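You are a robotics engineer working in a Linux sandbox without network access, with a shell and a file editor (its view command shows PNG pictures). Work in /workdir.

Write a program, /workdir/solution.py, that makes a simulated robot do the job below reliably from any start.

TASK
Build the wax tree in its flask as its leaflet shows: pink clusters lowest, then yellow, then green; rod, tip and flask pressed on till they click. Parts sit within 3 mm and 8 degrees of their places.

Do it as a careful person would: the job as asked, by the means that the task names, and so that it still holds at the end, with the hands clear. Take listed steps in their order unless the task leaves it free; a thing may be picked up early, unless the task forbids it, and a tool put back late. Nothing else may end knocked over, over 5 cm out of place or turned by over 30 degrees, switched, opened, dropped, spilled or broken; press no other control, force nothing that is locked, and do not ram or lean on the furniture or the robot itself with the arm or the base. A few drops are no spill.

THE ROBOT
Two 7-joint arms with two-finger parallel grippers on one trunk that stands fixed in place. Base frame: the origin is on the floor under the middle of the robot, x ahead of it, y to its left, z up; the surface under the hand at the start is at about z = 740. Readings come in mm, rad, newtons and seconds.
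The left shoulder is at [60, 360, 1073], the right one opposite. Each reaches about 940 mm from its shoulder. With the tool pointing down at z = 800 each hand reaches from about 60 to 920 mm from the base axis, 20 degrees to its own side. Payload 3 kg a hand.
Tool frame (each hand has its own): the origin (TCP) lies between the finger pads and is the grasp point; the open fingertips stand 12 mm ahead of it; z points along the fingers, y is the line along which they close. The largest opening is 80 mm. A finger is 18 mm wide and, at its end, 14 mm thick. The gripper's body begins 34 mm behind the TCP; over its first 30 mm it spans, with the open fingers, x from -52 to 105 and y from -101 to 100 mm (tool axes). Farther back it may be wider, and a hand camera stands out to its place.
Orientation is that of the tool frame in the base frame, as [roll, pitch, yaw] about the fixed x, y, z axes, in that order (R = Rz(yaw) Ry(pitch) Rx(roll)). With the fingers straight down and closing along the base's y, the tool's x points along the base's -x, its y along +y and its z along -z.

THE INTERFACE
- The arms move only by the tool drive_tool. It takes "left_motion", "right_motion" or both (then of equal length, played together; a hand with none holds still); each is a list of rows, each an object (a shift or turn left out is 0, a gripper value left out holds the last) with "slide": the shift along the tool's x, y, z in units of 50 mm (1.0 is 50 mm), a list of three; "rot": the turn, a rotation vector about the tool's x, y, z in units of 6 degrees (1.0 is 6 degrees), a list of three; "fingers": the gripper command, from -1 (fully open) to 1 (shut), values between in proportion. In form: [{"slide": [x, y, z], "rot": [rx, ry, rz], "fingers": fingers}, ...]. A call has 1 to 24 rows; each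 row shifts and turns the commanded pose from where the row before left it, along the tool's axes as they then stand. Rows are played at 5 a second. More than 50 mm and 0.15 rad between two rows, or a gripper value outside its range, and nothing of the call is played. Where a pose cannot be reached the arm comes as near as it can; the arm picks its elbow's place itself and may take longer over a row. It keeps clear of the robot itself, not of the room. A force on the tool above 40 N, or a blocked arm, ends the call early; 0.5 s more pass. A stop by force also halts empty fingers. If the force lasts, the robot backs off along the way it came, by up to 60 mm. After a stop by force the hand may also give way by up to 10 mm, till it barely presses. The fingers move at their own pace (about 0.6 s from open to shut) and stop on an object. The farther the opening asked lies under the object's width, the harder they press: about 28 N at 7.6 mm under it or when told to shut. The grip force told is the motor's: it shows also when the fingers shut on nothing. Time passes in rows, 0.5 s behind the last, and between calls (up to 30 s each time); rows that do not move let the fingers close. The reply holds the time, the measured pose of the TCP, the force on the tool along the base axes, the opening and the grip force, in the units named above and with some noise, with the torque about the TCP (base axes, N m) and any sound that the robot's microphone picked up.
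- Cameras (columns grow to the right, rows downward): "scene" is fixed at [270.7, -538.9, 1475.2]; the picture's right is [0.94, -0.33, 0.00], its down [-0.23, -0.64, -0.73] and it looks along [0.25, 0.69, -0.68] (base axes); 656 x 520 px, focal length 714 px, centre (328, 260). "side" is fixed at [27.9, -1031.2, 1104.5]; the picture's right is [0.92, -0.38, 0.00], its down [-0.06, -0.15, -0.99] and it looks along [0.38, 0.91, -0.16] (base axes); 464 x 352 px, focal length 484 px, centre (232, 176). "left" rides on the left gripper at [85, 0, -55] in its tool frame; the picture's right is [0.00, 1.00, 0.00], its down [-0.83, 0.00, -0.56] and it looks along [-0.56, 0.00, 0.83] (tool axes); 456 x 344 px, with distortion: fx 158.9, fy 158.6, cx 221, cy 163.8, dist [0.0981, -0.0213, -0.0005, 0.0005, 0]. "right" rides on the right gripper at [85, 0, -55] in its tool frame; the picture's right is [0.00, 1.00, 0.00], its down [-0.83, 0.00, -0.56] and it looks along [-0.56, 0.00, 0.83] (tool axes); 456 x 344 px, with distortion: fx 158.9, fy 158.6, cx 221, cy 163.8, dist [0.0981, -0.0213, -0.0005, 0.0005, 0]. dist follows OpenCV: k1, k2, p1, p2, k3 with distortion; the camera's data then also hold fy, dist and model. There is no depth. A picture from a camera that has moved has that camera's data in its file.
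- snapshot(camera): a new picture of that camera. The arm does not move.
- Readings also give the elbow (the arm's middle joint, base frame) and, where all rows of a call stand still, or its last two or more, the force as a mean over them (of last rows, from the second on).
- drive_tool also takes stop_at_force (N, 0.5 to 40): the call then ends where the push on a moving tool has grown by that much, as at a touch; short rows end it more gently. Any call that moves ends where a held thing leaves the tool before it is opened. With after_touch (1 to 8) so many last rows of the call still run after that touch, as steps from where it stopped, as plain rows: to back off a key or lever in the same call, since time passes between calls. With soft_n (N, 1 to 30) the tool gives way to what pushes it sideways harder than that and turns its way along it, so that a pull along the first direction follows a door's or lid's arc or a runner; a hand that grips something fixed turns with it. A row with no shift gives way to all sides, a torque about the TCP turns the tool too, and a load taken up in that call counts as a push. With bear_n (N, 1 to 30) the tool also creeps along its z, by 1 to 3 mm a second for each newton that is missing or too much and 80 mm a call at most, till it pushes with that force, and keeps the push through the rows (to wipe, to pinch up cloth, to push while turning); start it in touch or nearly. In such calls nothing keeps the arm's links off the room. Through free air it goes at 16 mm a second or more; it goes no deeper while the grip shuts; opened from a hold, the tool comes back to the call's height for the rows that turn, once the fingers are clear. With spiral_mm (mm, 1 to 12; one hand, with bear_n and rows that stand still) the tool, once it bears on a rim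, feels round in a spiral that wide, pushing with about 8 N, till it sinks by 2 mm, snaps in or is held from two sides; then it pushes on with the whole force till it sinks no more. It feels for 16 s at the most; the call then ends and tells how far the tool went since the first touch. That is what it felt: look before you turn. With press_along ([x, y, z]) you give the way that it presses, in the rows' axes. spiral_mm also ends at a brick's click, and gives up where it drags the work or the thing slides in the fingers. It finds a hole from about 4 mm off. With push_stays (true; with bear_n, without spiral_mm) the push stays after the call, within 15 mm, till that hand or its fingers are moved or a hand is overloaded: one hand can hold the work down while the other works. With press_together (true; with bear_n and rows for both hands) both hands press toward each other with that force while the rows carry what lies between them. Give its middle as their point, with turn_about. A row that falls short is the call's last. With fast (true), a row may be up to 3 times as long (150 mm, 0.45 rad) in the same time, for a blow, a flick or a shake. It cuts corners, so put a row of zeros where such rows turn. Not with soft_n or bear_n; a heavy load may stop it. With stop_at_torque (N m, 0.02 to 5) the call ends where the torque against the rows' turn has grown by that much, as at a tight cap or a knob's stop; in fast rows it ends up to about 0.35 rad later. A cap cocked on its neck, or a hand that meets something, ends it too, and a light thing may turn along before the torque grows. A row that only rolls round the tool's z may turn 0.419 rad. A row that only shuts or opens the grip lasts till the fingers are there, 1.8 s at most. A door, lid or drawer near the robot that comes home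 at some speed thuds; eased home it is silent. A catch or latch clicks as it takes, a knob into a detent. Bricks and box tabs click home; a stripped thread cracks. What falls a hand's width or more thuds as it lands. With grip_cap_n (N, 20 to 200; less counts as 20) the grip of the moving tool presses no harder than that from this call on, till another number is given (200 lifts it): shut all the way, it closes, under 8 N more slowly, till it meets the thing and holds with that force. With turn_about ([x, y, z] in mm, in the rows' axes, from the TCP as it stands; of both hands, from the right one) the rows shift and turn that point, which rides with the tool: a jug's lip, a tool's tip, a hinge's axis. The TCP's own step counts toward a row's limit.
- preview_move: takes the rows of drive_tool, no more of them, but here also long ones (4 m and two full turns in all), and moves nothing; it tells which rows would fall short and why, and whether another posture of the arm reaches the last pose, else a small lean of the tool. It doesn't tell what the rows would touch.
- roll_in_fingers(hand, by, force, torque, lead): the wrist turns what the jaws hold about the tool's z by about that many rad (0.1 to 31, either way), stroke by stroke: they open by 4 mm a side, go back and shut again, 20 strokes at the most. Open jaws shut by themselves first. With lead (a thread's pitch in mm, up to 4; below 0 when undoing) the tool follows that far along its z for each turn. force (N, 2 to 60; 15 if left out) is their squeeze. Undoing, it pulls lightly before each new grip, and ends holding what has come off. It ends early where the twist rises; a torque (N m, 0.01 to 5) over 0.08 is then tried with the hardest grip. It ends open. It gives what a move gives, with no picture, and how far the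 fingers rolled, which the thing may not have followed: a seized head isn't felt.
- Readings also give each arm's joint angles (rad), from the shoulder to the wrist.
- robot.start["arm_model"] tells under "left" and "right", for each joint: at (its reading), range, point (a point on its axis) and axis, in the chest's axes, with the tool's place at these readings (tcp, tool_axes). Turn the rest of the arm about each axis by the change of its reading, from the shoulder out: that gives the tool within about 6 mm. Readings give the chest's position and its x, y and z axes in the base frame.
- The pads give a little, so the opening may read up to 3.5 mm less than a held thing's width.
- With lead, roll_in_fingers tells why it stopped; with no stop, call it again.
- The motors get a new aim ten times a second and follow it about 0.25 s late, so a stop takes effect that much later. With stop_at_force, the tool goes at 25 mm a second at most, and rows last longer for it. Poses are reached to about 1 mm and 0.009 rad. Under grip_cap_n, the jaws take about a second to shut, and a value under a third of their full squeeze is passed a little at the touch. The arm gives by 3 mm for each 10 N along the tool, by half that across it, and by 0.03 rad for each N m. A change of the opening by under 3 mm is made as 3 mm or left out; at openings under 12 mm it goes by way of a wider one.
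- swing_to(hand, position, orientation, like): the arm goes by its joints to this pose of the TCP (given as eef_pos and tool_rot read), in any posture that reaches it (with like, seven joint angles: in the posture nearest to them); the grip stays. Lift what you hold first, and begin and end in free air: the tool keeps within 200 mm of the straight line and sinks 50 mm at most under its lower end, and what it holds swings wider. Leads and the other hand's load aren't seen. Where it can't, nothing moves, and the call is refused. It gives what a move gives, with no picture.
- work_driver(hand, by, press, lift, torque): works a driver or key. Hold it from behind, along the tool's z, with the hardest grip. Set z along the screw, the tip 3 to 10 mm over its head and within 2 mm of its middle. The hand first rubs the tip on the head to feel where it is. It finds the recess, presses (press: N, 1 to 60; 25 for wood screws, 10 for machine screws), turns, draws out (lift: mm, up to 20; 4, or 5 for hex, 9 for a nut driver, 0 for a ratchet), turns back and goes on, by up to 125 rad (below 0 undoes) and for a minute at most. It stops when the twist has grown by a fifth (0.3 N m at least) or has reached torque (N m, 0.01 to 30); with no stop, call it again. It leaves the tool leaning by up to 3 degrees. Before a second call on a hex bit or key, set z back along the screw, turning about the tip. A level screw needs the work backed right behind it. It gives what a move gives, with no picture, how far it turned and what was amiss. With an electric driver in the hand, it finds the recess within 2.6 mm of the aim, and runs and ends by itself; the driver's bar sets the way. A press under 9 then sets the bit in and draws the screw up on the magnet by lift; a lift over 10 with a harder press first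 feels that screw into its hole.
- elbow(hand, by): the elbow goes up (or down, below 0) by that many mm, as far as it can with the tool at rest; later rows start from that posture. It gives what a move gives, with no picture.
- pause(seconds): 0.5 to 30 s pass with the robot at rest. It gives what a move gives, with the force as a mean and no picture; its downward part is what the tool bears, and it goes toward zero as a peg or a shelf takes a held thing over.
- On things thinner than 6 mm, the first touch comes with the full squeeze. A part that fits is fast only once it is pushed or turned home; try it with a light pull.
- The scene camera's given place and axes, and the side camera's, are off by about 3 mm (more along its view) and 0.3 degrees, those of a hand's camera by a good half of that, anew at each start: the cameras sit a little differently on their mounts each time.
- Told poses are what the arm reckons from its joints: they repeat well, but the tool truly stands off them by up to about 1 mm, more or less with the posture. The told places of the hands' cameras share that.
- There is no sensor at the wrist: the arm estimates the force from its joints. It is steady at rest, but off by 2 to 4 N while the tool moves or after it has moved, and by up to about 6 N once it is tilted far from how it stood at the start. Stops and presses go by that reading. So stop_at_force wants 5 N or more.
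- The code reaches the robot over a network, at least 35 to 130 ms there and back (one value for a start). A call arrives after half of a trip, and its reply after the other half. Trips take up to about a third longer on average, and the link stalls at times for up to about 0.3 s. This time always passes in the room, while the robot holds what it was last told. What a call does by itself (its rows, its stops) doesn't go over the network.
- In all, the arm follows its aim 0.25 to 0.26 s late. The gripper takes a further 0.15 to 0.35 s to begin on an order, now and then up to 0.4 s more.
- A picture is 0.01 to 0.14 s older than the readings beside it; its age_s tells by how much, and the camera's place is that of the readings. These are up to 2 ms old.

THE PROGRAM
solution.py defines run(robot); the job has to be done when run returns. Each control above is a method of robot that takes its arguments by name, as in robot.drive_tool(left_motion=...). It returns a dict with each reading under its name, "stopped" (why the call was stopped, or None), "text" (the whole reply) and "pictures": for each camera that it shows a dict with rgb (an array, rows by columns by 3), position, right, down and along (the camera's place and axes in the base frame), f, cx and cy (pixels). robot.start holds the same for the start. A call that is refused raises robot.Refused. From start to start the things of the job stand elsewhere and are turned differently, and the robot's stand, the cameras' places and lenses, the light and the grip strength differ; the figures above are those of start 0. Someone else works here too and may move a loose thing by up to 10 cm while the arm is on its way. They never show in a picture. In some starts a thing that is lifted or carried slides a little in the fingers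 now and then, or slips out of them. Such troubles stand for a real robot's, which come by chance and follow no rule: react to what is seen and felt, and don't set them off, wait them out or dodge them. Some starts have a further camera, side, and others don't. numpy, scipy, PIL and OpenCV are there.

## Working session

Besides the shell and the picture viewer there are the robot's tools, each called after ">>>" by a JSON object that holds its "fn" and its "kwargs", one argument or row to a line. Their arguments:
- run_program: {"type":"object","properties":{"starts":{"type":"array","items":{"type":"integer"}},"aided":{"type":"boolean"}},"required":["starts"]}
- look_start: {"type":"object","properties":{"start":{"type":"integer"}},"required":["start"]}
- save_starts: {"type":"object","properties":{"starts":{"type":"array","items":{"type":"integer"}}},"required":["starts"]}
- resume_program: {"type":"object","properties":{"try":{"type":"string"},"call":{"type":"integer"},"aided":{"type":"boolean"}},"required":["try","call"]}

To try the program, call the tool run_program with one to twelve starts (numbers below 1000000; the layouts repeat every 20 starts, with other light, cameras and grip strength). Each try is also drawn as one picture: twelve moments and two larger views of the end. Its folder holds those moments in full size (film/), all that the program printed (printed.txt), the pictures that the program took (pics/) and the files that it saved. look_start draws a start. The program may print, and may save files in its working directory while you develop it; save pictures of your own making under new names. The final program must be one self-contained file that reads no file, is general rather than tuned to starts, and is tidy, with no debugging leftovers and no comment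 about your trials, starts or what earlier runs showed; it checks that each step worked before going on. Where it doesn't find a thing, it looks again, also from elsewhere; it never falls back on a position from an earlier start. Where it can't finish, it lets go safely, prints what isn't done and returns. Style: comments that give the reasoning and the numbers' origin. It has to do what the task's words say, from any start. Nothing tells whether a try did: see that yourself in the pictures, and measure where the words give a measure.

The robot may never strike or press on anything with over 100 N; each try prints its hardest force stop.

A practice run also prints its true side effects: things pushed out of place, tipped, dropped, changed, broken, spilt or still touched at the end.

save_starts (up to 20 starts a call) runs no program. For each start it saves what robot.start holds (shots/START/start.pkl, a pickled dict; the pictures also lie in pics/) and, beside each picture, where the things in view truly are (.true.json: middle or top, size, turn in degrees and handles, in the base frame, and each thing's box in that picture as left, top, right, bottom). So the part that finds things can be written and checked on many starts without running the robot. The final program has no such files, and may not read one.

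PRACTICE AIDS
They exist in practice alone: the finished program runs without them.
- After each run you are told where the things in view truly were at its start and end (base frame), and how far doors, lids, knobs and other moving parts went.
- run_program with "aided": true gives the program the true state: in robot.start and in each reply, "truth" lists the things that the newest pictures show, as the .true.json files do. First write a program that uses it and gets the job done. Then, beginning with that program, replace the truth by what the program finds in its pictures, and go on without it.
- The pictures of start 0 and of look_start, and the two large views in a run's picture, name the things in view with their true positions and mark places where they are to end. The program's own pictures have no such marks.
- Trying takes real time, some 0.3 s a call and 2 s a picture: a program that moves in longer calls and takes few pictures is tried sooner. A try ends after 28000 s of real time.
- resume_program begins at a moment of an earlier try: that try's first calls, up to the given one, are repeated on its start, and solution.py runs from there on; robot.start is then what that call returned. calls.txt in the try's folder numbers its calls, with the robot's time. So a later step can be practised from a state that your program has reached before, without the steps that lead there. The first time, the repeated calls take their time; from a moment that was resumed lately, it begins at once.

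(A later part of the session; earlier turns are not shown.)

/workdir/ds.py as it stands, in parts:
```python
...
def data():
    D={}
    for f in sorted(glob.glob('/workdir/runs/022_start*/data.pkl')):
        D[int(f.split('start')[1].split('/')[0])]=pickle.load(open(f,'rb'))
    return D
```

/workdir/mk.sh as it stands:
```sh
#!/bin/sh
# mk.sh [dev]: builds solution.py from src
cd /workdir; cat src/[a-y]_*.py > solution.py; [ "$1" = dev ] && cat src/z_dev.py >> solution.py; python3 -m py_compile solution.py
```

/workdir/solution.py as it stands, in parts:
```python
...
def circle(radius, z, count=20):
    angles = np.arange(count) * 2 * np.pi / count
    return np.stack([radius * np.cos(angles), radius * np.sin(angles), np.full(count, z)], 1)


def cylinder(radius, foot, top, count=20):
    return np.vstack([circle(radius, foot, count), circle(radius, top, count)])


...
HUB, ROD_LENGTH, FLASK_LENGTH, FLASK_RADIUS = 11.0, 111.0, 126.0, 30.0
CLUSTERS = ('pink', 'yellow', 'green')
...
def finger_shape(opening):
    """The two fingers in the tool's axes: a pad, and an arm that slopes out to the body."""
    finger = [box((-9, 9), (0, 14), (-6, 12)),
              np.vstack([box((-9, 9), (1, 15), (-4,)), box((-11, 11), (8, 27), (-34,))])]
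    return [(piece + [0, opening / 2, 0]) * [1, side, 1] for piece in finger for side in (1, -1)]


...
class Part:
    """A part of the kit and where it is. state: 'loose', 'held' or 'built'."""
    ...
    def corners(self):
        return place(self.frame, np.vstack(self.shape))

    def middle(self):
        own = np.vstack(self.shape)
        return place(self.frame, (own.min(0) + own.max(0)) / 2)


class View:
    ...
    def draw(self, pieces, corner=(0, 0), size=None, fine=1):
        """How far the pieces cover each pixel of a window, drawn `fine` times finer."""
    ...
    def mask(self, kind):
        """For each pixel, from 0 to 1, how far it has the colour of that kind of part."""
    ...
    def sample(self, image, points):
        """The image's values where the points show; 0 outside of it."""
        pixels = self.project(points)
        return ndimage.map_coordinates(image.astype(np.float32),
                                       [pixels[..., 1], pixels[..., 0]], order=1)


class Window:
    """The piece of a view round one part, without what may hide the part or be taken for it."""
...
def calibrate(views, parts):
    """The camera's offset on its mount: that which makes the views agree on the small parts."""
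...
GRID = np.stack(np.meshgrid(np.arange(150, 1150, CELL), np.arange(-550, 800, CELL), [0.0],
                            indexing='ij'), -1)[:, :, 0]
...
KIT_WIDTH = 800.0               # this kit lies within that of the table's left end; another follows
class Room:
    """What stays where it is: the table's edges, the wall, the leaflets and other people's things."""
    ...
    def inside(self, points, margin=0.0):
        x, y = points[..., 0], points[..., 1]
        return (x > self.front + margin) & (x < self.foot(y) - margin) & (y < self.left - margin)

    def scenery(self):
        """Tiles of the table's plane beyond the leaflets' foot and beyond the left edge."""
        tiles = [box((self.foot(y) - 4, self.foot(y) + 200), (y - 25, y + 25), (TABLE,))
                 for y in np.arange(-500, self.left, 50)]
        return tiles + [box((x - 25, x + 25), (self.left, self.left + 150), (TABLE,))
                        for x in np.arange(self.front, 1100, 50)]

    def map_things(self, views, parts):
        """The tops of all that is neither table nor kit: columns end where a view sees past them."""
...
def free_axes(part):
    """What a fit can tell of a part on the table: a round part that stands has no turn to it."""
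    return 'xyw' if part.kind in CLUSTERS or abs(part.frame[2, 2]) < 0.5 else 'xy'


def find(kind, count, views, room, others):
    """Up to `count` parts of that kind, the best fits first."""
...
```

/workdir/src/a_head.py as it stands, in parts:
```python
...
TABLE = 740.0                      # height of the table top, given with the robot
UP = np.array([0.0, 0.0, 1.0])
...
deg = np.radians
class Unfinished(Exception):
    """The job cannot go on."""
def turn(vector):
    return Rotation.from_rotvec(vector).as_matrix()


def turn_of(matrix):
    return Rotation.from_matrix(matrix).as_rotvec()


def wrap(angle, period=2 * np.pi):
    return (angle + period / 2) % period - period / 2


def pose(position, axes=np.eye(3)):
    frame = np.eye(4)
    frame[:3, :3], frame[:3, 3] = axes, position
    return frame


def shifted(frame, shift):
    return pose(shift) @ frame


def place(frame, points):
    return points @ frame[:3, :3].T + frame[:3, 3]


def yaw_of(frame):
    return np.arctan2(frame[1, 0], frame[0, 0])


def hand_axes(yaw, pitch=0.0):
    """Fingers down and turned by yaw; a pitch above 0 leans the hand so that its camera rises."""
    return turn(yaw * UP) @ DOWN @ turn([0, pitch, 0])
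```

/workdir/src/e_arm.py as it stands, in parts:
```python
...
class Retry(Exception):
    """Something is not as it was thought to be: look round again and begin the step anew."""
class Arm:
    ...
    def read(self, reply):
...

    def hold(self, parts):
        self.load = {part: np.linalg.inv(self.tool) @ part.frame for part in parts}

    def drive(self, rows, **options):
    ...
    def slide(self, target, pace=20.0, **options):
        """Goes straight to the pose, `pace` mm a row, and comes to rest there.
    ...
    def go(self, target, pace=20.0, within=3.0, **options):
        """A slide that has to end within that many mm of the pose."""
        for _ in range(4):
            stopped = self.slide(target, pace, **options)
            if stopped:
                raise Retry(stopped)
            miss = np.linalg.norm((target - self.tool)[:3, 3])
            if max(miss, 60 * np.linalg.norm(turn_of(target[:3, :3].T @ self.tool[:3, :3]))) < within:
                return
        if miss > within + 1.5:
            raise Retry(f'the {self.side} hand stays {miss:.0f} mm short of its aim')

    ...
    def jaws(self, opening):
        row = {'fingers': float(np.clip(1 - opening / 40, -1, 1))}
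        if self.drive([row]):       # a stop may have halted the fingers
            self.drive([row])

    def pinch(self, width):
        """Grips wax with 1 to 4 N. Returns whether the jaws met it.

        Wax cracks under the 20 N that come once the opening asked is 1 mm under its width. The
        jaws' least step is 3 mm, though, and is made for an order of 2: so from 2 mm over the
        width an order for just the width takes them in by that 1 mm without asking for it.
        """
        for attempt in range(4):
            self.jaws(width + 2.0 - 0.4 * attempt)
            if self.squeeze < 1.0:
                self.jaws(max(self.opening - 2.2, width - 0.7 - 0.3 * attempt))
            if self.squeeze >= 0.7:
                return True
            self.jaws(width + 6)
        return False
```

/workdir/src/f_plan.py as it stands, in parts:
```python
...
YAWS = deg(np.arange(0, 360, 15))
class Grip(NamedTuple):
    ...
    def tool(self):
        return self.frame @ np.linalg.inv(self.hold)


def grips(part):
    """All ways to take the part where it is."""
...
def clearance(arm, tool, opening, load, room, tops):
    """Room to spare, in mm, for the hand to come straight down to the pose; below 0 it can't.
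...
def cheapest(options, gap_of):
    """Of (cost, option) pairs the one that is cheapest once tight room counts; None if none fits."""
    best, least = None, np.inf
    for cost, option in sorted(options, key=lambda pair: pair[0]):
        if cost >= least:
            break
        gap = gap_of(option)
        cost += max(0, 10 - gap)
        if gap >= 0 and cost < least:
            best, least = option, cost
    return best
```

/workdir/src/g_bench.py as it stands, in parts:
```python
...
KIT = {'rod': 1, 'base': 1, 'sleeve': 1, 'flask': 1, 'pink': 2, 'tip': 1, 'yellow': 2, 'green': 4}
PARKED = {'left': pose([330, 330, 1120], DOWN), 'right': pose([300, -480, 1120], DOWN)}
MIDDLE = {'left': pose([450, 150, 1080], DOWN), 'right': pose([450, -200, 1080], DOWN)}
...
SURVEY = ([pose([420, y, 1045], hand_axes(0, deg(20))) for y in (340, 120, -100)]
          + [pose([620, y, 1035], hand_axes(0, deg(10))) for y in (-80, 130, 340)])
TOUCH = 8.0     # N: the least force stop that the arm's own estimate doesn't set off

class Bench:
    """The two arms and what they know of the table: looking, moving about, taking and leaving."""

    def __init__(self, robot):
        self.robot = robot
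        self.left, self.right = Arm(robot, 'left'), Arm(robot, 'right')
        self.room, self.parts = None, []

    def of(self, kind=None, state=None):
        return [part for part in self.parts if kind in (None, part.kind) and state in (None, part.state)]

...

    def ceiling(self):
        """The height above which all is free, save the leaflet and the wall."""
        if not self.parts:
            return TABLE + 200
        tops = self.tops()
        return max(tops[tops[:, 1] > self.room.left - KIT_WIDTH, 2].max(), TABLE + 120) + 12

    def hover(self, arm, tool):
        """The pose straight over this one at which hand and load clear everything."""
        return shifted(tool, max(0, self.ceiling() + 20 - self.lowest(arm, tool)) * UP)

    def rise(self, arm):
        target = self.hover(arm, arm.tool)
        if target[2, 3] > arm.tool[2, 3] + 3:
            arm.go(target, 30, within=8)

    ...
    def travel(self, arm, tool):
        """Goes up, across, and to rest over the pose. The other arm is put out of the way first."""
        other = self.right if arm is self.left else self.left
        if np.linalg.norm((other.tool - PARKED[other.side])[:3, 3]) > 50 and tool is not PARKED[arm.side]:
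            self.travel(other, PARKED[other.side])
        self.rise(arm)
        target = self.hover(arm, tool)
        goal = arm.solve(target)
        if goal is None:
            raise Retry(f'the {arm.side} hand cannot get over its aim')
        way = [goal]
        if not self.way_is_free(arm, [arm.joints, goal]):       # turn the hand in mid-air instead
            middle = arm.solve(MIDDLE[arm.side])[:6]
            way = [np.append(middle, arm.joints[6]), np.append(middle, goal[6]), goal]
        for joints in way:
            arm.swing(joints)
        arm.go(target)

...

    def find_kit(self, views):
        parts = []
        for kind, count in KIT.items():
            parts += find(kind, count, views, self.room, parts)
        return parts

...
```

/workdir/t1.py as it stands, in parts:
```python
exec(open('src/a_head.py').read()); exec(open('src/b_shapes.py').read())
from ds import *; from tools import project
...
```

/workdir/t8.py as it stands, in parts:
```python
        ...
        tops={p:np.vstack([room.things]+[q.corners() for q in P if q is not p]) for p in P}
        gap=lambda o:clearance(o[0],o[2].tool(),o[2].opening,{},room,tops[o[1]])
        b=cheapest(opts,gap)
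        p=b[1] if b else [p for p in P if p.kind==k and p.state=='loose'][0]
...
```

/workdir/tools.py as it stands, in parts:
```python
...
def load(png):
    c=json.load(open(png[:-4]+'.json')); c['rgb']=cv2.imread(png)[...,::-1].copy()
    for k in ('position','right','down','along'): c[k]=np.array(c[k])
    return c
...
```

View /workdir/v/a.png

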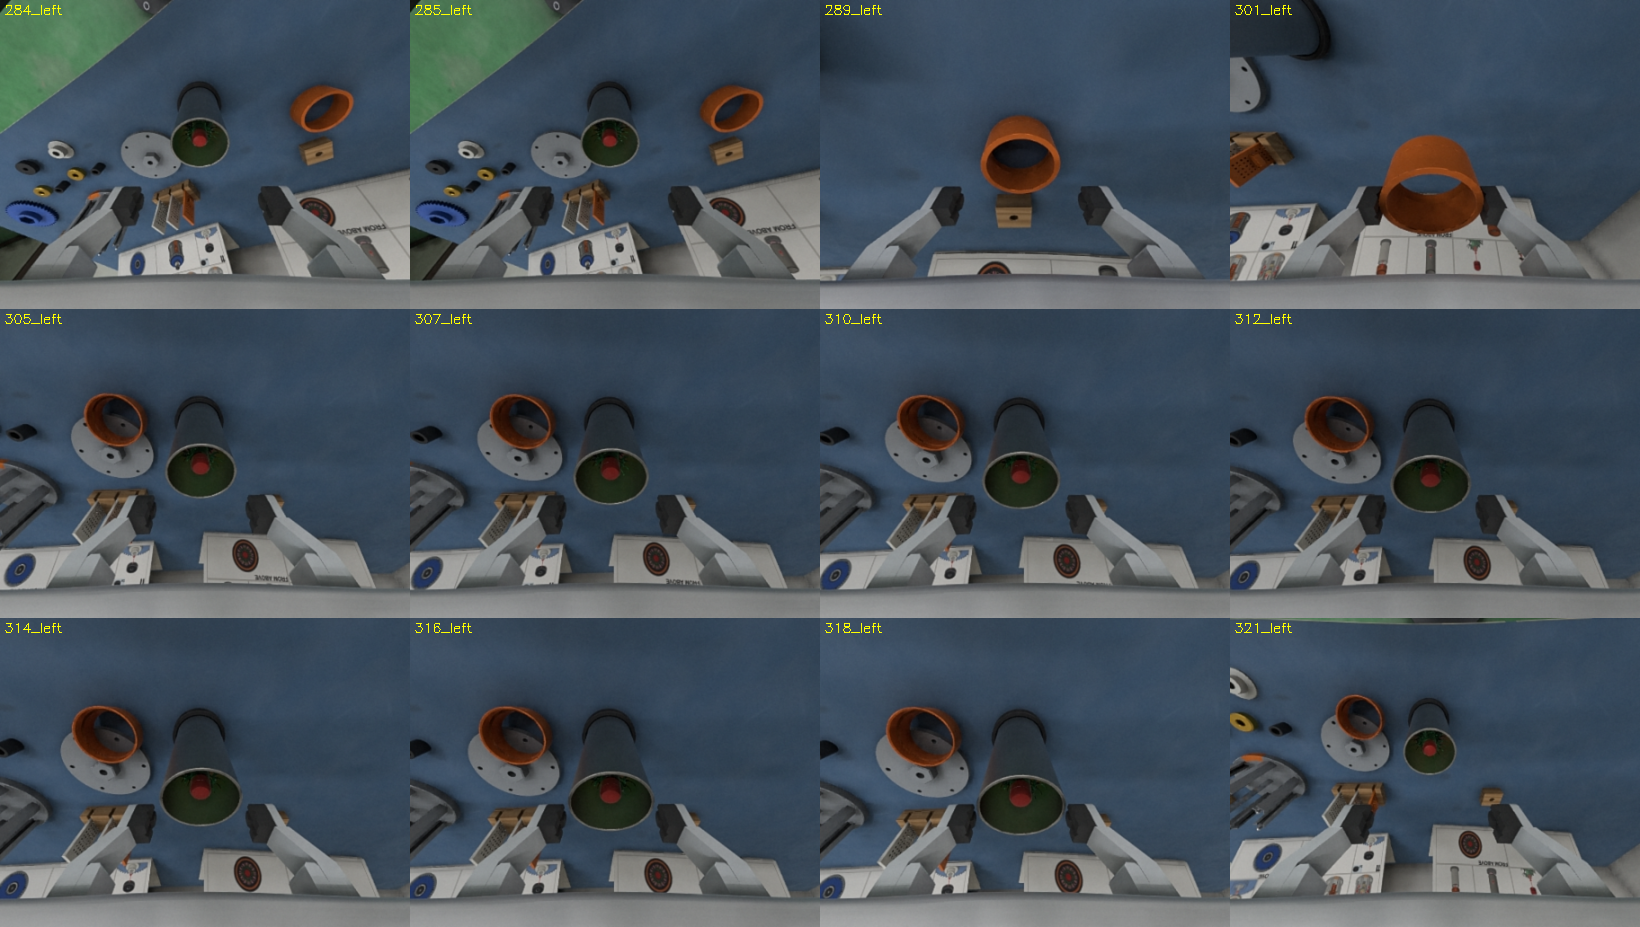

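```bash
cd /workdir && python3 - <<'EOF'
s=open('src/g_bench.py').read()
a=s.index('    def find_kit')
s=s[:a]+'''    def measure(self, part, views, free, reach=6.0, shape=None):
        """The frame that the views give the part, which has to be about where it was thought."""
        probe = Part(part.kind, part.frame, shape)
        overlap = fit(probe, views, [other for other in self.parts if other is not part], free, reach)
        if overlap is None or overlap < 0.5 or distance(probe.frame, part.frame) > 2 * reach:
            raise Retry(f'the {part.kind} is not where it should be')
        return probe.frame

    def inspect(self, view):
        """Someone else may have moved a part into the hand's way: those in full view are checked."""
        for part in self.of(state='loose'):
            near = np.linalg.norm(part.middle() - view.position) < 330
            if near and not stands_mirrored(part) and Window(view, part, self.parts, 0).seen > 0.9:
                self.measure(part, [view], 'xy')

    def find_kit(self, views):
        """Finds anew all that is loose, and the base with whatever has been built on it."""
        self.parts = [part for part in self.parts if part.state != 'loose' or stands_mirrored(part)]
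        for base in self.of('base', 'built'):
            for found in find('base', 1, views, self.room, self.of(state='held')):
                if distance(found.frame, base.frame) > 8:
                    self.shift_tree((found.frame - base.frame)[:3, 3])
        for kind, count in KIT.items():
            if len(self.of(kind)) < count:
                self.parts += find(kind, count - len(self.of(kind)), views, self.room, self.parts)

    def shift_tree(self, shift):
        for part in self.of(state='built'):
            part.frame = shifted(part.frame, [shift[0], shift[1], 0])

    def survey(self):
        """Finds the kit and maps the rest; each time, the close views are taken from elsewhere."""
        for _ in range(3):
            views, first = self.views(SURVEY), self.room is None
            if first:
                self.room = Room(views)
                for view in views:
                    view.scenery = self.room.scenery()
            self.find_kit(views)
            small = [part.middle() for part in self.parts if part.kind in CLUSTERS]
            spot = np.median(small or [MIDDLE['left'][:3, 3]], axis=0) + next(self.offsets)
            spot = np.clip(spot, [self.room.front + 120, 0, TABLE],
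                           [self.room.foot(200) - 130, self.room.left - 230, TABLE])
            views += self.views([pose(spot, hand_axes(yaw)) for yaw in deg([60, -30, -120])])
            if first:
                self.left.mount = calibrate(views, self.parts)
            self.find_kit(views)
            if len(self.parts) == sum(KIT.values()):
                break
        self.room.map_things(views, self.parts)
        self.just_surveyed = True

    # -- taking and leaving

    def choose(self, parts, without=()):
        """The best (arm, part, grip) for any of these parts, or None. The right arm only fetches."""
        tops = {part: self.tops([part, *without]) for part in parts}
        options = [(grip.cost + 40 * (arm is self.right), (arm, part, grip))
                   for arm in (self.left, self.right) for part in parts for grip in grips(part)]
        return cheapest(options, lambda arm, part, grip: clearance(
            arm, grip.tool(), grip.opening, {}, self.room, tops[part]))

    def blocker(self, parts):
        """The choice of a grip on a loose part that is in the way of all grips on one of these."""
        for part in parts:
            near = sorted((other for other in self.of(state='loose') if other is not part
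                           and other.kind != 'rod' and np.linalg.norm(other.middle() - part.middle()) < 200),
                          key=lambda other: np.linalg.norm(other.middle() - part.middle()))
            for count, other in enumerate(near, 1):
                if self.choose([part], near[:count]):
                    return self.choose([other])
        return None

    def pick(self, arm, part, grip):
        """Looks from high and from low, which also gives the part's height, and takes it."""
        def aim(height=0.0):
            return shifted(part.frame @ np.linalg.inv(grip.hold), height * UP)

        part.frame = grip.frame
        self.travel(arm, aim())
        arm.jaws(grip.opening)
        views = [self.look(arm)]
        if not self.just_surveyed:
            self.inspect(views[0])
        self.just_surveyed = False
        if not stands_mirrored(part):
            part.frame = self.measure(part, views, free_axes(part), 8)
            fingertips = place(aim(), np.vstack(finger_shape(grip.opening)))[:, 2].min()
            above = part.corners()[:, 2].max() + 12 - fingertips
            arm.go(aim(above), stop_at_force=TOUCH)
            views.append(self.look(arm))
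            frame = self.measure(part, views, free_axes(part) + 'z', 3)
            if abs(frame[2, 3] - grip.frame[2, 3]) > 2 or part.kind == 'flask':
                frame = self.measure(part, views, free_axes(part), 3)
            part.frame = frame
            arm.go(aim(above - 6), within=0.8, stop_at_force=TOUCH)
        arm.go(aim(), within=0.8, stop_at_force=TOUCH)
        if not (arm.pinch(grip.width) if part.kind in CLUSTERS else arm.clamp(grip.width)):
            arm.jaws(grip.opening)
            raise Retry(f'the jaws missed the {part.kind}')
        hold = np.linalg.inv(arm.tool) @ part.frame
        hold[1, 3] = grip.hold[1, 3]        # the jaws have centred it
        arm.load, part.state = {part: hold}, 'held'
        arm.go(shifted(arm.tool, 25 * UP), 8)
        self.rise(arm)

    def release(self, arm, state):
        """Opens just enough to come free, and goes up."""
        part, = arm.load
        arm.load, part.state = {}, state
        arm.jaws(min(arm.opening + (10 if part.kind in CLUSTERS else 18), 80))
        arm.go(shifted(arm.tool, 30 * UP), 10)
        self.rise(arm)

    def free_spots(self):
        """Places on the table in easy reach, those with the most room round them first."""
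        spots = GRID[::4, ::4].reshape(-1, 3) + TABLE * UP
        spots = spots[self.room.inside(spots, 80) & (spots[:, 1] > self.room.left - KIT_WIDTH + 100)]
        room = cKDTree(self.tops()[:, :2]).query(spots[:, :2])[0]
        reach = np.linalg.norm((spots - self.left.pivots[0])[:, :2], axis=1)
        cost = (-np.minimum(room, 150) + np.maximum(abs(reach - 520) - 130, 0)
                + np.maximum(spots[:, 1] - self.room.left + 200, 0)
                + np.maximum(spots[:, 0] - self.room.foot(spots[:, 1]) + 160, 0)
                + np.linalg.norm((spots - self.left.tool[:3, 3])[:, :2], axis=1) / 20)
        return spots[np.argsort(cost)][:150]

    def setting(self, arm, frames, without=()):
        """Of these frames for the held part, that which the hand reaches best; None if none."""
        (_, hold), = arm.load.items()
        tops, unhold = self.tops(without), np.linalg.inv(hold)
        options = [(3 * np.linalg.norm(turn_of(arm.tool[:3, :3].T @ (frame @ unhold)[:3, :3])), (frame,))
                   for frame in frames]
        best = cheapest(options, lambda frame: clearance(
            arm, frame @ unhold, min(arm.opening + 18, 80), arm.load, self.room, tops))
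        return best and best[0]

    def put_down(self, arm, suits=lambda frame: True):
        """Stands the held part at a free spot from which the left hand can take it well."""
        part, = arm.load
        taken = []
        for spot in self.free_spots():
            if any(np.linalg.norm(spot - other) < 70 for other in taken) or not suits(pose(spot)):
                continue
            frame = self.setting(arm, [pose(spot, turn(yaw * UP)) for yaw in YAWS])
            if frame is None:
                continue
            self.travel(arm, arm.carrying(frame))
            view = self.look(arm)
            ground = np.vstack([circle(radius, 0) for radius in (10, 20, 30, 40)]) + spot
            shown = view.open & (view.draw([part.corners()]) == 0)
            if view.sample(shown * (1 - view.mask('table')), ground).sum() > 8:
                taken.append(spot)
                continue
            arm.go(arm.carrying(frame, 12), stop_at_force=TOUCH)
            # A gentle grip cannot feel the table; a firm one goes on till it does.
            arm.slide(arm.carrying(frame, 0.5 if part.kind in CLUSTERS else -4), 2, stop_at_force=6)
            part.frame = pose([*part.frame[:2, 3], TABLE], frame[:3, :3])
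            self.release(arm, 'loose')
            return
        raise Unfinished(f'there is no room to put the {part.kind} down')

    def fetch(self, kind):
        """Gets a part of that kind into the left hand, upright and with the fingers straight down."""
        if self.of(kind, 'held'):
            return self.of(kind, 'held')[0]
        for _ in range(6):
            parts = self.of(kind, 'loose')
            choice = self.choose(parts) or self.blocker(parts)
            if choice is None:
                break
            arm, part, grip = choice
            self.pick(arm, part, grip)
            if part in parts and grip.direct and arm is self.left:
                return part
            self.put_down(arm)
        raise Retry(f'no {kind} lies where it can be taken')
'''
s=s.replace('''        self.room, self.parts = None, []
''','''        self.room, self.parts, self.just_surveyed = None, [], False
        self.offsets = itertools.cycle([[0, 0, 0], [-100, -150, 0], [100, 150, 0], [100, -150, 0], [-100, 150, 0]])
''')
s=s.replace('''    def ceiling(self):
        """The height above which all is free, save the leaflet and the wall."""
        if not self.parts:
            return TABLE + 200
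        tops = self.tops()
        return max(tops[tops[:, 1] > self.room.left - KIT_WIDTH, 2].max(), TABLE + 120) + 12
''','''    def ceiling(self, arm):
        """The height above which all is free where that arm works, save the leaflet and the wall."""
        if not self.parts:
            return TABLE + 200
        tops = self.tops()
        if arm is self.left:
            tops = tops[tops[:, 1] > self.room.left - KIT_WIDTH]
        return tops[:, 2].max(initial=TABLE + FLASK_LENGTH) + 10
''').replace('self.ceiling()','self.ceiling(arm)')
s=s.replace("np.linalg.norm((other.tool - PARKED[other.side])[:3, 3]) > 50","distance(other.tool, PARKED[other.side]) > 50")
s=s.replace('''

class Bench:''','''

def stands_mirrored(part):
    """The steel flask, once it stands, mirrors the table and has no outline of its own."""
    return part.kind == 'flask' and abs(part.frame[2, 2]) > 0.5


class Bench:''')
open('src/g_bench.py','w').write(s)

s=open('src/a_head.py').read()
s=s.replace('''def yaw_of(''','''def distance(frame, other):
    return np.linalg.norm((frame - other)[:3, 3])


def yaw_of(''')
open('src/a_head.py','w').write(s)

s=open('src/f_plan.py').read()
s=s.replace("gap = gap_of(option)","gap = gap_of(*option)")
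open('src/f_plan.py','w').write(s)

s=open('src/e_arm.py').read()
s=s.replace('''    def hold(self, parts):
        self.load = {part: np.linalg.inv(self.tool) @ part.frame for part in parts}
''','''    def carrying(self, frame, height=0.0):
        """The tool's pose that has the held part at that frame, or that much over it."""
        hold, = self.load.values()
        return shifted(frame @ np.linalg.inv(hold), height * UP)
''')
s=s.replace("miss = np.linalg.norm((target - self.tool)[:3, 3])","miss = distance(target, self.tool)")
s=s.replace('''    def pinch(self''','''    def clamp(self, width):
        """Grips with the full 28 N, which come 7.6 mm under the width. Returns whether it holds."""
        self.jaws(max(width - 8, 0))
        return self.squeeze > 5 and width - 7 < self.opening < width + 2 and self.opening > 2

    def pinch(self''')
open('src/e_arm.py','w').write(s)
EOF
cat > src/h_job.py <<'EOF'


# ------------------------------------------------------------------------------------------- job
# Heights of the parts' feet in the finished tree, and how deep each goes into or over its seat.
ROD_SEAT = FLASK_SEAT = 6.0                 # over the table: the floor of the base
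COLLAR = 14.0                               # over the rod's foot: where the lowest hub rests
TIP_SEAT = ROD_LENGTH - 8.0                 # over the rod's foot
SLEEVE_SEAT = FLASK_LENGTH - 12.0           # over the flask's foot
LEVELS = ['pink'] * 2 + ['yellow'] * 2 + ['green'] * 4


def turned(position, yaws=YAWS):
    return [pose(position, turn(yaw * UP)) for yaw in yaws]


class Job(Bench):
    """The leaflet's steps. Each can be begun anew after a Retry."""

    def built(self, kind):
        return self.of(kind, 'built')[0]

    def stack(self):
        return sorted((part for part in self.of(state='built') if part.kind in CLUSTERS),
                      key=lambda part: part.frame[2, 3])

    def suits(self, site):
        """Whether the hand can work at a tree there from all sides, and still take every part."""
        def room(arm, tool, opening, tops):
            return clearance(arm, tool, opening, {}, self.room, tops)

        foot, things = site[:3, 3], self.room.things
        for yaw in YAWS[:12:2]:
            if all(room(self.left, pose(foot + 85 * UP, hand_axes(yaw + half)), 80, things) < 10
                   for half in (0, np.pi)):
                return False
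        tops = np.vstack([things, cylinder(37, 0, 16) + foot, cylinder(24, 60, 108) + foot,
                          circle(8, 124) + foot])
        return all(any(room(arm, grip.tool(), grip.opening, tops) > 3
                       for arm in (self.left, self.right) for grip in grips(part))
                   for part in self.of(state='loose') if part.kind not in ('base', 'rod')
                   and np.linalg.norm(part.middle() - foot) < 250)

    def set_base(self):
        if not self.of('base'):
            raise Retry('the base is not in view')
        if not self.suits(self.built_site()):
            self.fetch('base')
            self.put_down(self.left, self.suits)
        self.of('base')[0].state = 'built'

    def built_site(self):
        return self.of('base')[0].frame

    def bring(self, frames):
        """Carries the held part to above the best of these frames, which is returned."""
        frame = self.setting(self.left, frames, self.of(state='built'))
        if frame is None:
            raise Retry('the hand has no room at the tree')
        self.travel(self.left, self.left.carrying(frame))
        return frame

    def check_load(self, view, free):
        """Measures how the part sits in the hand."""
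        part, = self.left.load
        frame = self.measure(part, [view], free, 3)
        self.left.load[part] = np.linalg.inv(self.left.tool) @ frame

    def follow_rod(self, view):
        """Measures where the tree stands by what shows of the rod; returns the rod's foot."""
        rod = self.built('rod')
        bare = rod.shape[1 + len(self.stack()):]
        self.shift_tree((self.measure(rod, [view], 'xy', 4, bare) - rod.frame)[:3, 3])
        return rod.frame[:3, 3]

    def press(self, frame, depth, click=True):
        """Lowers the held part `depth` into its seat and presses till it clicks."""
        arm, (part,) = self.left, self.left.load
        arm.go(arm.carrying(frame, depth + 2), within=0.5, stop_at_force=TOUCH)
        arm.clicked = False
        # Push fits take 5 to 25 N, and the arm gives by 3 mm for each 10 N.
        for force in (10, 20, 30, 36) if click else (8,):
            arm.slide(arm.carrying(frame, -3 - 0.3 * force), 2, stop_at_force=force)
            if arm.clicked or part.frame[2, 3] - frame[2, 3] > depth - 2:
                break
        if not (arm.clicked if click else part.frame[2, 3] - frame[2, 3] < 3):
            raise Retry(f'the {part.kind} did not go home')
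        self.shift_tree((part.frame - frame)[:3, 3])
        part.frame = pose([*part.frame[:2, 3], frame[2, 3]], frame[:3, :3])
        self.release(arm, 'built')

    def press_rod(self):
        arm, rod, base = self.left, self.fetch('rod'), self.built('base')
        frame = self.bring(turned(base.frame[:3, 3] + ROD_SEAT * UP))
        views = [self.look(arm)]
        base.frame = self.measure(base, views, 'xy', 8)
        arm.go(arm.carrying(pose(base.frame[:3, 3], frame[:3, :3]), 50), stop_at_force=TOUCH)
        views.append(self.look(arm))
        base.frame = self.measure(base, views, 'xy', 3)
        self.check_load(views[1], 'xyuv')
        self.press(pose(base.frame[:3, 3] + ROD_SEAT * UP, frame[:3, :3]), 10)

        # Two looks from sides a quarter turn apart give the height of the rod's top.
        views = [self.look(arm)]
        sides = [shifted(pose(arm.tool[:3, 3], turn(yaw * UP) @ arm.tool[:3, :3]), [0, 0, 0])
                 for yaw in deg([90, -90])]
        side = max(sides, key=lambda tool: clearance(arm, tool, 80, {}, self.room, self.room.things))
        views += self.views([side])
        rod.frame = self.measure(rod, views, 'xyz', 3)

    def thread(self, level):
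        """Lowers a cluster as far down the rod as the palm allows and lets it slide home."""
        arm, part, stack = self.left, self.fetch(LEVELS[level]), self.stack()
        foot, rest = self.built('rod').frame[:3, 3], COLLAR + level * HUB
        yaws = self.axis() + level * np.pi / 2 + np.array([0, np.pi]) if stack else YAWS
        lowest = max(rest + 1.5, ROD_LENGTH + 6 - 34 - 15)
        axes = self.bring(turned(foot + lowest * UP, yaws))[:3, :3]
        view = self.look(arm)
        self.check_load(view, 'xyw')
        foot = self.follow_rod(view)
        arm.go(arm.carrying(pose(foot, axes), ROD_LENGTH + 3), within=0.5, stop_at_force=TOUCH)
        arm.go(arm.carrying(pose(foot, axes), lowest), 4, within=1, stop_at_force=TOUCH)
        part.frame = pose(foot + rest * UP, axes)
        self.release(arm, 'built')
        view = self.look(arm)
        self.follow_rod(view)
        try:
            frame = self.measure(part, [view], 'zw', 4)
        except Retry:
            part.state = 'loose'
            raise
        part.frame = pose(part.frame[:3, 3], frame[:3, :3])

    def axis(self):
        """The yaw of the lowest cluster's axis, as a mean over all clusters on the rod."""
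        yaws = np.array([yaw_of(part.frame) - level * np.pi / 2 for level, part in enumerate(self.stack())])
        return yaws[0] + wrap(yaws - yaws[0], np.pi).mean()

    def press_tip(self):
        self.fetch('tip')
        axes = self.bring(turned(self.built('rod').frame[:3, 3] + TIP_SEAT * UP))[:3, :3]
        view = self.look(self.left)
        self.check_load(view, 'xy')
        self.press(pose(self.follow_rod(view) + TIP_SEAT * UP, axes), 8)
        tip = self.built('tip')
        self.shift_tree((self.measure(tip, [self.look(self.left)], 'xy', 3) - tip.frame)[:3, 3])

    def press_flask(self):
        self.fetch('flask')
        base = self.built('base')
        frame = self.bring(turned(base.frame[:3, 3] + FLASK_SEAT * UP))
        self.measure(base, [self.look(self.left)], 'xy', 3)
        self.press(frame, 10)

    def set_sleeve(self):
        self.fetch('sleeve')
        frame = self.bring(turned(self.built('flask').frame[:3, 3] + SLEEVE_SEAT * UP))
        self.check_load(self.look(self.left), 'xy')
        self.press(frame, 12, click=False)
        self.measure(self.built('sleeve'), [self.look(self.left)], 'z', 2)

    def recover(self):
        """Gets the hands clear and empty and finds everything anew. The rod cannot be put down."""
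        for arm in (self.left, self.right):
            self.rise(arm)
            if any(part.kind != 'rod' for part in arm.load):
                self.put_down(arm)
        self.survey()

    def steps(self):
        """(name, action) in the leaflet's order."""
        clusters = [(f'cluster {level + 1} ({kind})', lambda level=level: self.thread(level))
                    for level, kind in enumerate(LEVELS)]
        return [('base', self.set_base), ('rod', self.press_rod), *clusters, ('tip', self.press_tip),
                ('flask', self.press_flask), ('sleeve', self.set_sleeve)]


def run(robot):
    job = Job(robot)
    todo, tries = job.steps(), 0
    try:
        job.survey()
        while todo:
            name, step = todo[0]
            try:
                if tries:
                    job.recover()
                step()
                todo, tries = todo[1:], 0
            except Retry as trouble:
                print(f'{name}: {trouble}')
                tries += 1
                if tries > 5:
                    raise Unfinished(f'the {name} failed {tries} times') from trouble
        print('The tree stands in its flask.')
    except Unfinished as trouble:
        print(f'Not done: {", ".join(name for name, _ in todo)}; {trouble}.')
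EOF
cat > src/z_dev.py <<'EOF'


# ======== dev instrumentation
import pickle, time, traceback
np.set_printoptions(precision=1, suppress=True, linewidth=200)
KIND = {'bead': 'pink', 'disc': 'yellow', 'earring': 'green', 'sprue base': 'base', 'sprue rod': 'rod', 'wax tip': 'tip', 'casting': 'flask', 'flask sleeve': 'sleeve'}
G = dict(truth=[], n=0, t=0, log=[], maxtries=None)
def P(*a): print('[%d %.0fs]' % (G['n'], G['t']), *a)
def true_of(part, frame=None):
    m = Part(part.kind, part.frame if frame is None else frame).middle()
    c = [t for t in G['truth'] if any(t['name'].startswith(n) and k == part.kind for n, k in KIND.items())]
    if not c: return ''
    t = min(c, key=lambda t: np.linalg.norm(m - t['centre']))
    f = part.frame if frame is None else frame
    lying = part.kind == 'flask' and abs(f[2, 2]) < .5
    dz = m[2] - t['centre'][2] if lying else f[2, 3] - t['foot_top_z'][0]
    dy = np.degrees(wrap(yaw_of(f) - deg(t['yaw']), np.pi)) if part.kind in CLUSTERS else 0
    return 'err %.1f %.1f %.1f yaw %.1f tilt %s' % (*(m - t['centre'])[:2], dz, dy, t['tilt'])
class Spy:
    def __init__(self, robot): self._r = robot; self.start = robot.start; self.Refused = robot.Refused
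    def __getattr__(self, name):
        def call(**k):
            G['n'] += 1
            r = getattr(self._r, name)(**k)
            if r.get('truth'): G['truth'] = r['truth']
            if 'time' in r: G['t'] = r['time']
            if r.get('stopped'): P('STOP', name, str(r['stopped'])[:110], r.get('left_eef_pos'), r.get('left_ft_force'))
            for line in r['text'].splitlines():
                if line.startswith('heard'): P(line)
            return r
        return call
_look = Bench.look
def look(self, arm):
    v = _look(self, arm); G['log'].append((G['n'], arm.side, v.picture, arm.tool.copy(), arm.opening, arm.mount.copy(), [(p.kind, p.frame.copy(), p.state) for p in self.parts], G['truth'])); return v
Bench.look = look
_fit = fit
def fit(part, views, others, free='xyw', reach=6.0):
    G['ov'] = _fit(part, views, others, free, reach); G['fr'] = part.frame; return G['ov']
_measure = Bench.measure
def measure(self, part, views, free, reach=6.0, shape=None):
    try: return _measure(self, part, views, free, reach, shape)
    finally:
        ov = G['ov'] or -1
        if not G.get('quiet') or ov < .6:
            P('  meas', part.kind, part.state, free, 'ov %.2f' % ov, 'd', (G['fr'] - part.frame)[:3, 3], 'rot', np.degrees(turn_of(G['fr'][:3, :3] @ part.frame[:3, :3].T)), true_of(part, G['fr']))
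Bench.measure = measure
_inspect = Bench.inspect
def inspect(self, view):
    G['quiet'] = True
    try: _inspect(self, view)
    finally: G['quiet'] = False
Bench.inspect = inspect
_pick = Bench.pick
def pick(self, arm, part, grip):
    P('PICK', arm.side, part.kind, part.middle(), 'cost %.0f w %.1f' % (grip.cost, grip.width), 'z', grip.tool()[:3, 2].round(2).tolist())
    _pick(self, arm, part, grip); P('  holds', arm.opening, arm.squeeze)
Bench.pick = pick
_rel = Bench.release
def release(self, arm, state):
    part, = arm.load; P('RELEASE', part.kind, state, 'tcp', arm.tool[:3, 3], 'grip', arm.opening, arm.squeeze); _rel(self, arm, state)
Bench.release = release
_survey = Bench.survey
def survey(self):
    _survey(self); P('SURVEY', len(self.parts), 'missing', [k for k in KIT if len(self.of(k)) < KIT[k]], 'left', self.room.left, 'ceil', self.ceiling(self.left), self.ceiling(self.right))
Bench.survey = survey
_run = run
_init = Job.__init__
def init(self, robot): _init(self, robot); G['job'] = self
Job.__init__ = init
def run(robot):
    t0 = time.process_time()
    try: _run(Spy(robot))
    except Exception: print(traceback.format_exc())
    P('cpu %.0f' % (time.process_time() - t0))
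    room = G['job'].room
    pickle.dump((G['log'], room and room.__dict__), open('data.pkl', 'wb'))
EOF
sed -i "s/gap=lambda o:clearance(o\[0\],o\[2\].tool(),o\[2\].opening,{},room,tops\[o\[1\]\])/gap=lambda o:clearance(o[0],o[2].tool(),o[2].opening,{},room,tops[o[1]])/; s/b=cheapest(opts,gap)/b=cheapest(opts,lambda *o:gap(o))/" t8.py; ./mk.sh dev; wc -l solution.py
```

```text
1293 solution.py
```

>>> {"fn": "run_program", "kwargs": {
  "starts": [2],
  "aided": true
}}

```text
start 2: the program ran to its end; ended at 324 s after 227 calls; force stops 0; side effects: none; picture: runs/025_start2/film.png
truly, at the start (base frame, mm): sprue base middle [408.0, -88.0, 748.0], turned -1.0 degrees; bead cluster middle [518.0, 177.0, 746.0], turned 97.0 degrees; bead cluster middle [523.0, 456.0, 746.0], turned 37.0 degrees; disc cluster middle [609.0, 358.0, 746.0], turned -169.0 degrees; disc cluster middle [343.0, 26.0, 746.0], turned 82.0 degrees; earring cluster middle [542.0, 265.0, 746.0], turned 105.0 degrees; earring cluster middle [442.0, 269.0, 746.0], turned -10.0 degrees; earring cluster middle [524.0, 393.0, 746.0], turned -174.0 degrees; earring cluster middle [411.0, 208.0, 746.0], turned -102.0 degrees; flask sleeve middle [507.0, 78.0, 757.0], turned 31.0 degrees; sprue rod middle [605.0, 70.0, 805.0], turned -90.0 degrees; wax tip middle [442.0, 342.0, 747.0], turned -50.0 degrees; casting flask middle [621.0, -110.0, 770.0], turned -129.0 degrees; hatch panel middle [590.0, -213.0, 786.0], turned 180.0 degrees; barrel panel middle [590.0, -255.0, 786.0], turned 0.0 degrees; barrel panel middle [590.0, -293.0, 786.0], turned 0.0 degrees
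truly, at the end (base frame, mm): sprue base middle [450.0, -51.0, 748.0], turned -1.0 degrees; bead cluster middle [518.0, 177.0, 746.0], turned 97.0 degrees; bead cluster middle [523.0, 456.0, 746.0], turned 37.0 degrees; disc cluster middle [609.0, 358.0, 746.0], turned -169.0 degrees; disc cluster middle [343.0, 26.0, 746.0], turned 82.0 degrees; earring cluster middle [542.0, 265.0, 746.0], turned 105.0 degrees; earring cluster middle [442.0, 269.0, 746.0], turned -10.0 degrees; earring cluster middle [524.0, 393.0, 746.0], turned -174.0 degrees; earring cluster middle [411.0, 208.0, 746.0], turned -102.0 degrees; flask sleeve middle [507.0, 78.0, 757.0], turned 31.0 degrees; sprue rod middle [605.0, 70.0, 806.0], turned -25.0 degrees; wax tip middle [442.0, 342.0, 747.0], turned -50.0 degrees; casting flask middle [621.0, -110.0, 770.0], turned -129.0 degrees; end plate middle [458.0, -230.0, 753.0], turned -90.0 degrees; hatch panel middle [590.0, -213.0, 786.0], turned 180.0 degrees; barrel panel middle [590.0, -255.0, 786.0], turned 0.0 degrees
4]
[62 95s] heard: thud
rod: stopped in row 5 (left hand): the held thing left the tool; the commanded pose is now the measured one
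[89 127s] SURVEY 13 missing [] left 585.0 ceil 876.0 881.0
[92 133s]   meas base built xy ov 0.99 d [ 0.5 -0.2  0. ] rot [0. 0. 0.] err 0.6 0.7 0.0 yaw 0.0 tilt 0
[94 137s]   meas base built xy ov 0.99 d [-0.2 -0.1  0. ] rot [0. 0. 0.] err 0.4 0.6 0.0 yaw 0.0 tilt 0
[94 137s]   meas rod held xyuv ov -1.00 d [-20.9 -24.2   1.4] rot [-5.6 10.9  0. ] err -163.6 -138.9 41.7 yaw 0.0 tilt 0
rod: the rod is not where it should be
[122 171s] SURVEY 13 missing [] left 585.0 ceil 881.0 887.0
[126 178s]   meas base built xy ov 0.99 d [0.1 0.2 0. ] rot [0. 0. 0.] err 0.5 0.8 0.0 yaw 0.0 tilt 0
[128 183s]   meas base built xy ov 0.99 d [-0. -0.  0.] rot [0. 0. 0.] err 0.5 0.8 0.0 yaw 0.0 tilt 0
[128 183s]   meas rod held xyuv ov -1.00 d [-18.7 -19.5   0.7] rot [ 0.4  8.7 -0. ] err -163.4 -140.6 39.9 yaw 0.0 tilt 0
rod: the rod is not where it should be
[156 219s] SURVEY 13 missing [] left 585.0 ceil 881.0 887.0
[159 225s]   meas base built xy ov 0.99 d [ 0.  -0.1  0. ] rot [0. 0. 0.] err 0.6 0.7 0.0 yaw 0.0 tilt 0
[161 230s]   meas base built xy ov 0.99 d [0.1 0.  0. ] rot [0. 0. 0.] err 0.7 0.7 0.0 yaw 0.0 tilt 0
[161 230s]   meas rod held xyuv ov -1.00 d [-21.5 -27.9   2.1] rot [-9.1 12.2 -0. ] err -162.7 -138.8 41.4 yaw 0.0 tilt 0
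rod: the rod is not where it should be
[189 265s] SURVEY 13 missing [] left 585.0 ceil 881.0 893.0
[192 273s]   meas base built xy ov 0.99 d [-0.2  0.1  0. ] rot [0. 0. 0.] err 0.5 0.8 0.0 yaw 0.0 tilt 0
[194 278s]   meas base built xy ov 0.99 d [ 0.2 -0.1  0. ] rot [0. 0. 0.] err 0.7 0.7 0.0 yaw 0.0 tilt 0
[194 278s]   meas rod held xyuv ov -1.00 d [-19.5 -25.3   1.4] rot [-6.3 10.9  0. ] err -162.6 -138.9 41.8 yaw 0.0 tilt 0
rod: the rod is not where it should be
[222 312s] SURVEY 13 missing [] left 585.0 ceil 876.0 876.0
[225 319s]   meas base built xy ov 0.99 d [-0. -0.  0.] rot [0. 0. 0.] err 0.7 0.7 0.0 yaw 0.0 tilt 0
[227 324s]   meas base built xy ov 0.99 d [-0.   0.1  0. ] rot [0. 0. 0.] err 0.6 0.7 0.0 yaw 0.0 tilt 0
[227 324s]   meas rod held xyuv ov -1.00 d [-22.5 -26.3   2.2] rot [-8.4 13.3  0. ] err -163.0 -138.3 41.8 yaw 0.0 tilt 0
rod: the rod is not where it should be
Not done: rod, cluster 1 (pink), cluster 2 (pink), cluster 3 (yellow), cluster 4 (yellow), cluster 5 (green), cluster 6 (green), cluster 7 (green), cluster 8 (green), tip, flask, sleeve; the rod failed 6 times.
[227 324s] cpu 36
```

```bash
cd /workdir && head -32 runs/025_start2/printed.txt | cut -c1-200; sed -n 52,63p runs/025_start2/calls.txt | cut -c1-160; ls runs/025_start2/pics | grep png | sed -n 12,24p
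```

```text
[29 36s] SURVEY 13 missing [] left 585.0 ceil 881.0 893.0
[29 36s] PICK left base [408.4 -89.4 748.5] cost 0 w 73.0 z [0.0, 0.0, -1.0]
[34 46s]   meas base loose xy ov 0.99 d [-0.6  1.8  0. ] rot [0. 0. 0.] err -0.2 0.5 0.0 yaw 0.0 tilt 0
[36 52s]   meas base loose xyz ov 0.98 d [ 0.4 -0.4  0.5] rot [0. 0. 0.] err 0.2 0.1 0.5 yaw 0.0 tilt 0
[42 61s]   holds 68.0 15.7
[47 72s] STOP drive_tool stopped in row 8 (left hand): the force on the tool changed by as much as was asked; the commanded pose now li [450.2, -50.1, 757.8] [1.2, 0.1, 1.6]
[47 72s] RELEASE base loose tcp [450.2 -50.1 757.8] grip 67.7 15.7
[50 76s] PICK left rod [605.1  69.6 810.5] cost 0 w 10.0 z [0.0, 0.0, -1.0]
[54 84s]   meas rod loose xy ov 0.98 d [0.2 0.6 0. ] rot [0. 0. 0.] err 0.3 0.2 0.0 yaw 0.0 tilt 0
[56 86s]   meas rod loose xyz ov 0.98 d [-0.4  0.2  0.5] rot [0. 0. 0.] err -0.0 0.4 0.5 yaw 0.0 tilt 0
[62 95s] STOP drive_tool stopped in row 5 (left hand): the held thing left the tool; the commanded pose is now the measured one [604.9, 70.4, 984.4] [-0.2, -0.6, -0.4]
[62 95s] heard: thud
rod: stopped in row 5 (left hand): the held thing left the tool; the commanded pose is now the measured one
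[89 127s] SURVEY 13 missing [] left 585.0 ceil 876.0 881.0
[92 133s]   meas base built xy ov 0.99 d [ 0.5 -0.2  0. ] rot [0. 0. 0.] err 0.6 0.7 0.0 yaw 0.0 tilt 0
[94 137s]   meas base built xy ov 0.99 d [-0.2 -0.1  0. ] rot [0. 0. 0.] err 0.4 0.6 0.0 yaw 0.0 tilt 0
[94 137s]   meas rod held xyuv ov -1.00 d [-20.9 -24.2   1.4] rot [-5.6 10.9  0. ] err -163.6 -138.9 41.7 yaw 0.0 tilt 0
rod: the rod is not where it should be
[122 171s] SURVEY 13 missing [] left 585.0 ceil 881.0 887.0
[126 178s]   meas base built xy ov 0.99 d [0.1 0.2 0. ] rot [0. 0. 0.] err 0.5 0.8 0.0 yaw 0.0 tilt 0
[128 183s]   meas base built xy ov 0.99 d [-0. -0.  0.] rot [0. 0. 0.] err 0.5 0.8 0.0 yaw 0.0 tilt 0
[128 183s]   meas rod held xyuv ov -1.00 d [-18.7 -19.5   0.7] rot [ 0.4  8.7 -0. ] err -163.4 -140.6 39.9 yaw 0.0 tilt 0
rod: the rod is not where it should be
[156 219s] SURVEY 13 missing [] left 585.0 ceil 881.0 887.0
[159 225s]   meas base built xy ov 0.99 d [ 0.  -0.1  0. ] rot [0. 0. 0.] err 0.6 0.7 0.0 yaw 0.0 tilt 0
[161 230s]   meas base built xy ov 0.99 d [0.1 0.  0. ] rot [0. 0. 0.] err 0.7 0.7 0.0 yaw 0.0 tilt 0
[161 230s]   meas rod held xyuv ov -1.00 d [-21.5 -27.9   2.1] rot [-9.1 12.2 -0. ] err -162.7 -138.8 41.4 yaw 0.0 tilt 0
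rod: the rod is not where it should be
[189 265s] SURVEY 13 missing [] left 585.0 ceil 881.0 893.0
[192 273s]   meas base built xy ov 0.99 d [-0.2  0.1  0. ] rot [0. 0. 0.] err 0.5 0.8 0.0 yaw 0.0 tilt 0
[194 278s]   meas base built xy ov 0.99 d [ 0.2 -0.1  0. ] rot [0. 0. 0.] err 0.7 0.7 0.0 yaw 0.0 tilt 0
[194 278s]   meas rod held xyuv ov -1.00 d [-19.5 -25.3   1.4] rot [-6.3 10.9  0. ] err -162.6 -138.9 41.8 yaw 0.0 tilt 0
52 82.4 s drive_tool
53 83.9 s drive_tool
54 84.0 s snapshot
55 86.0 s drive_tool
56 86.1 s snapshot
57 87.1 s drive_tool
58 88.1 s drive_tool
59 90.2 s drive_tool
60 91.8 s drive_tool
61 93.4 s drive_tool
62 95.0 s drive_tool
63 96.9 s swing_to
031_left.png
035_left.png
041_left.png
044_left.png
054_left.png
066_left.png
068_left.png
079_left.png
083_left.png
086_left.png
090_left.png
093_left.png
097_left.png
```

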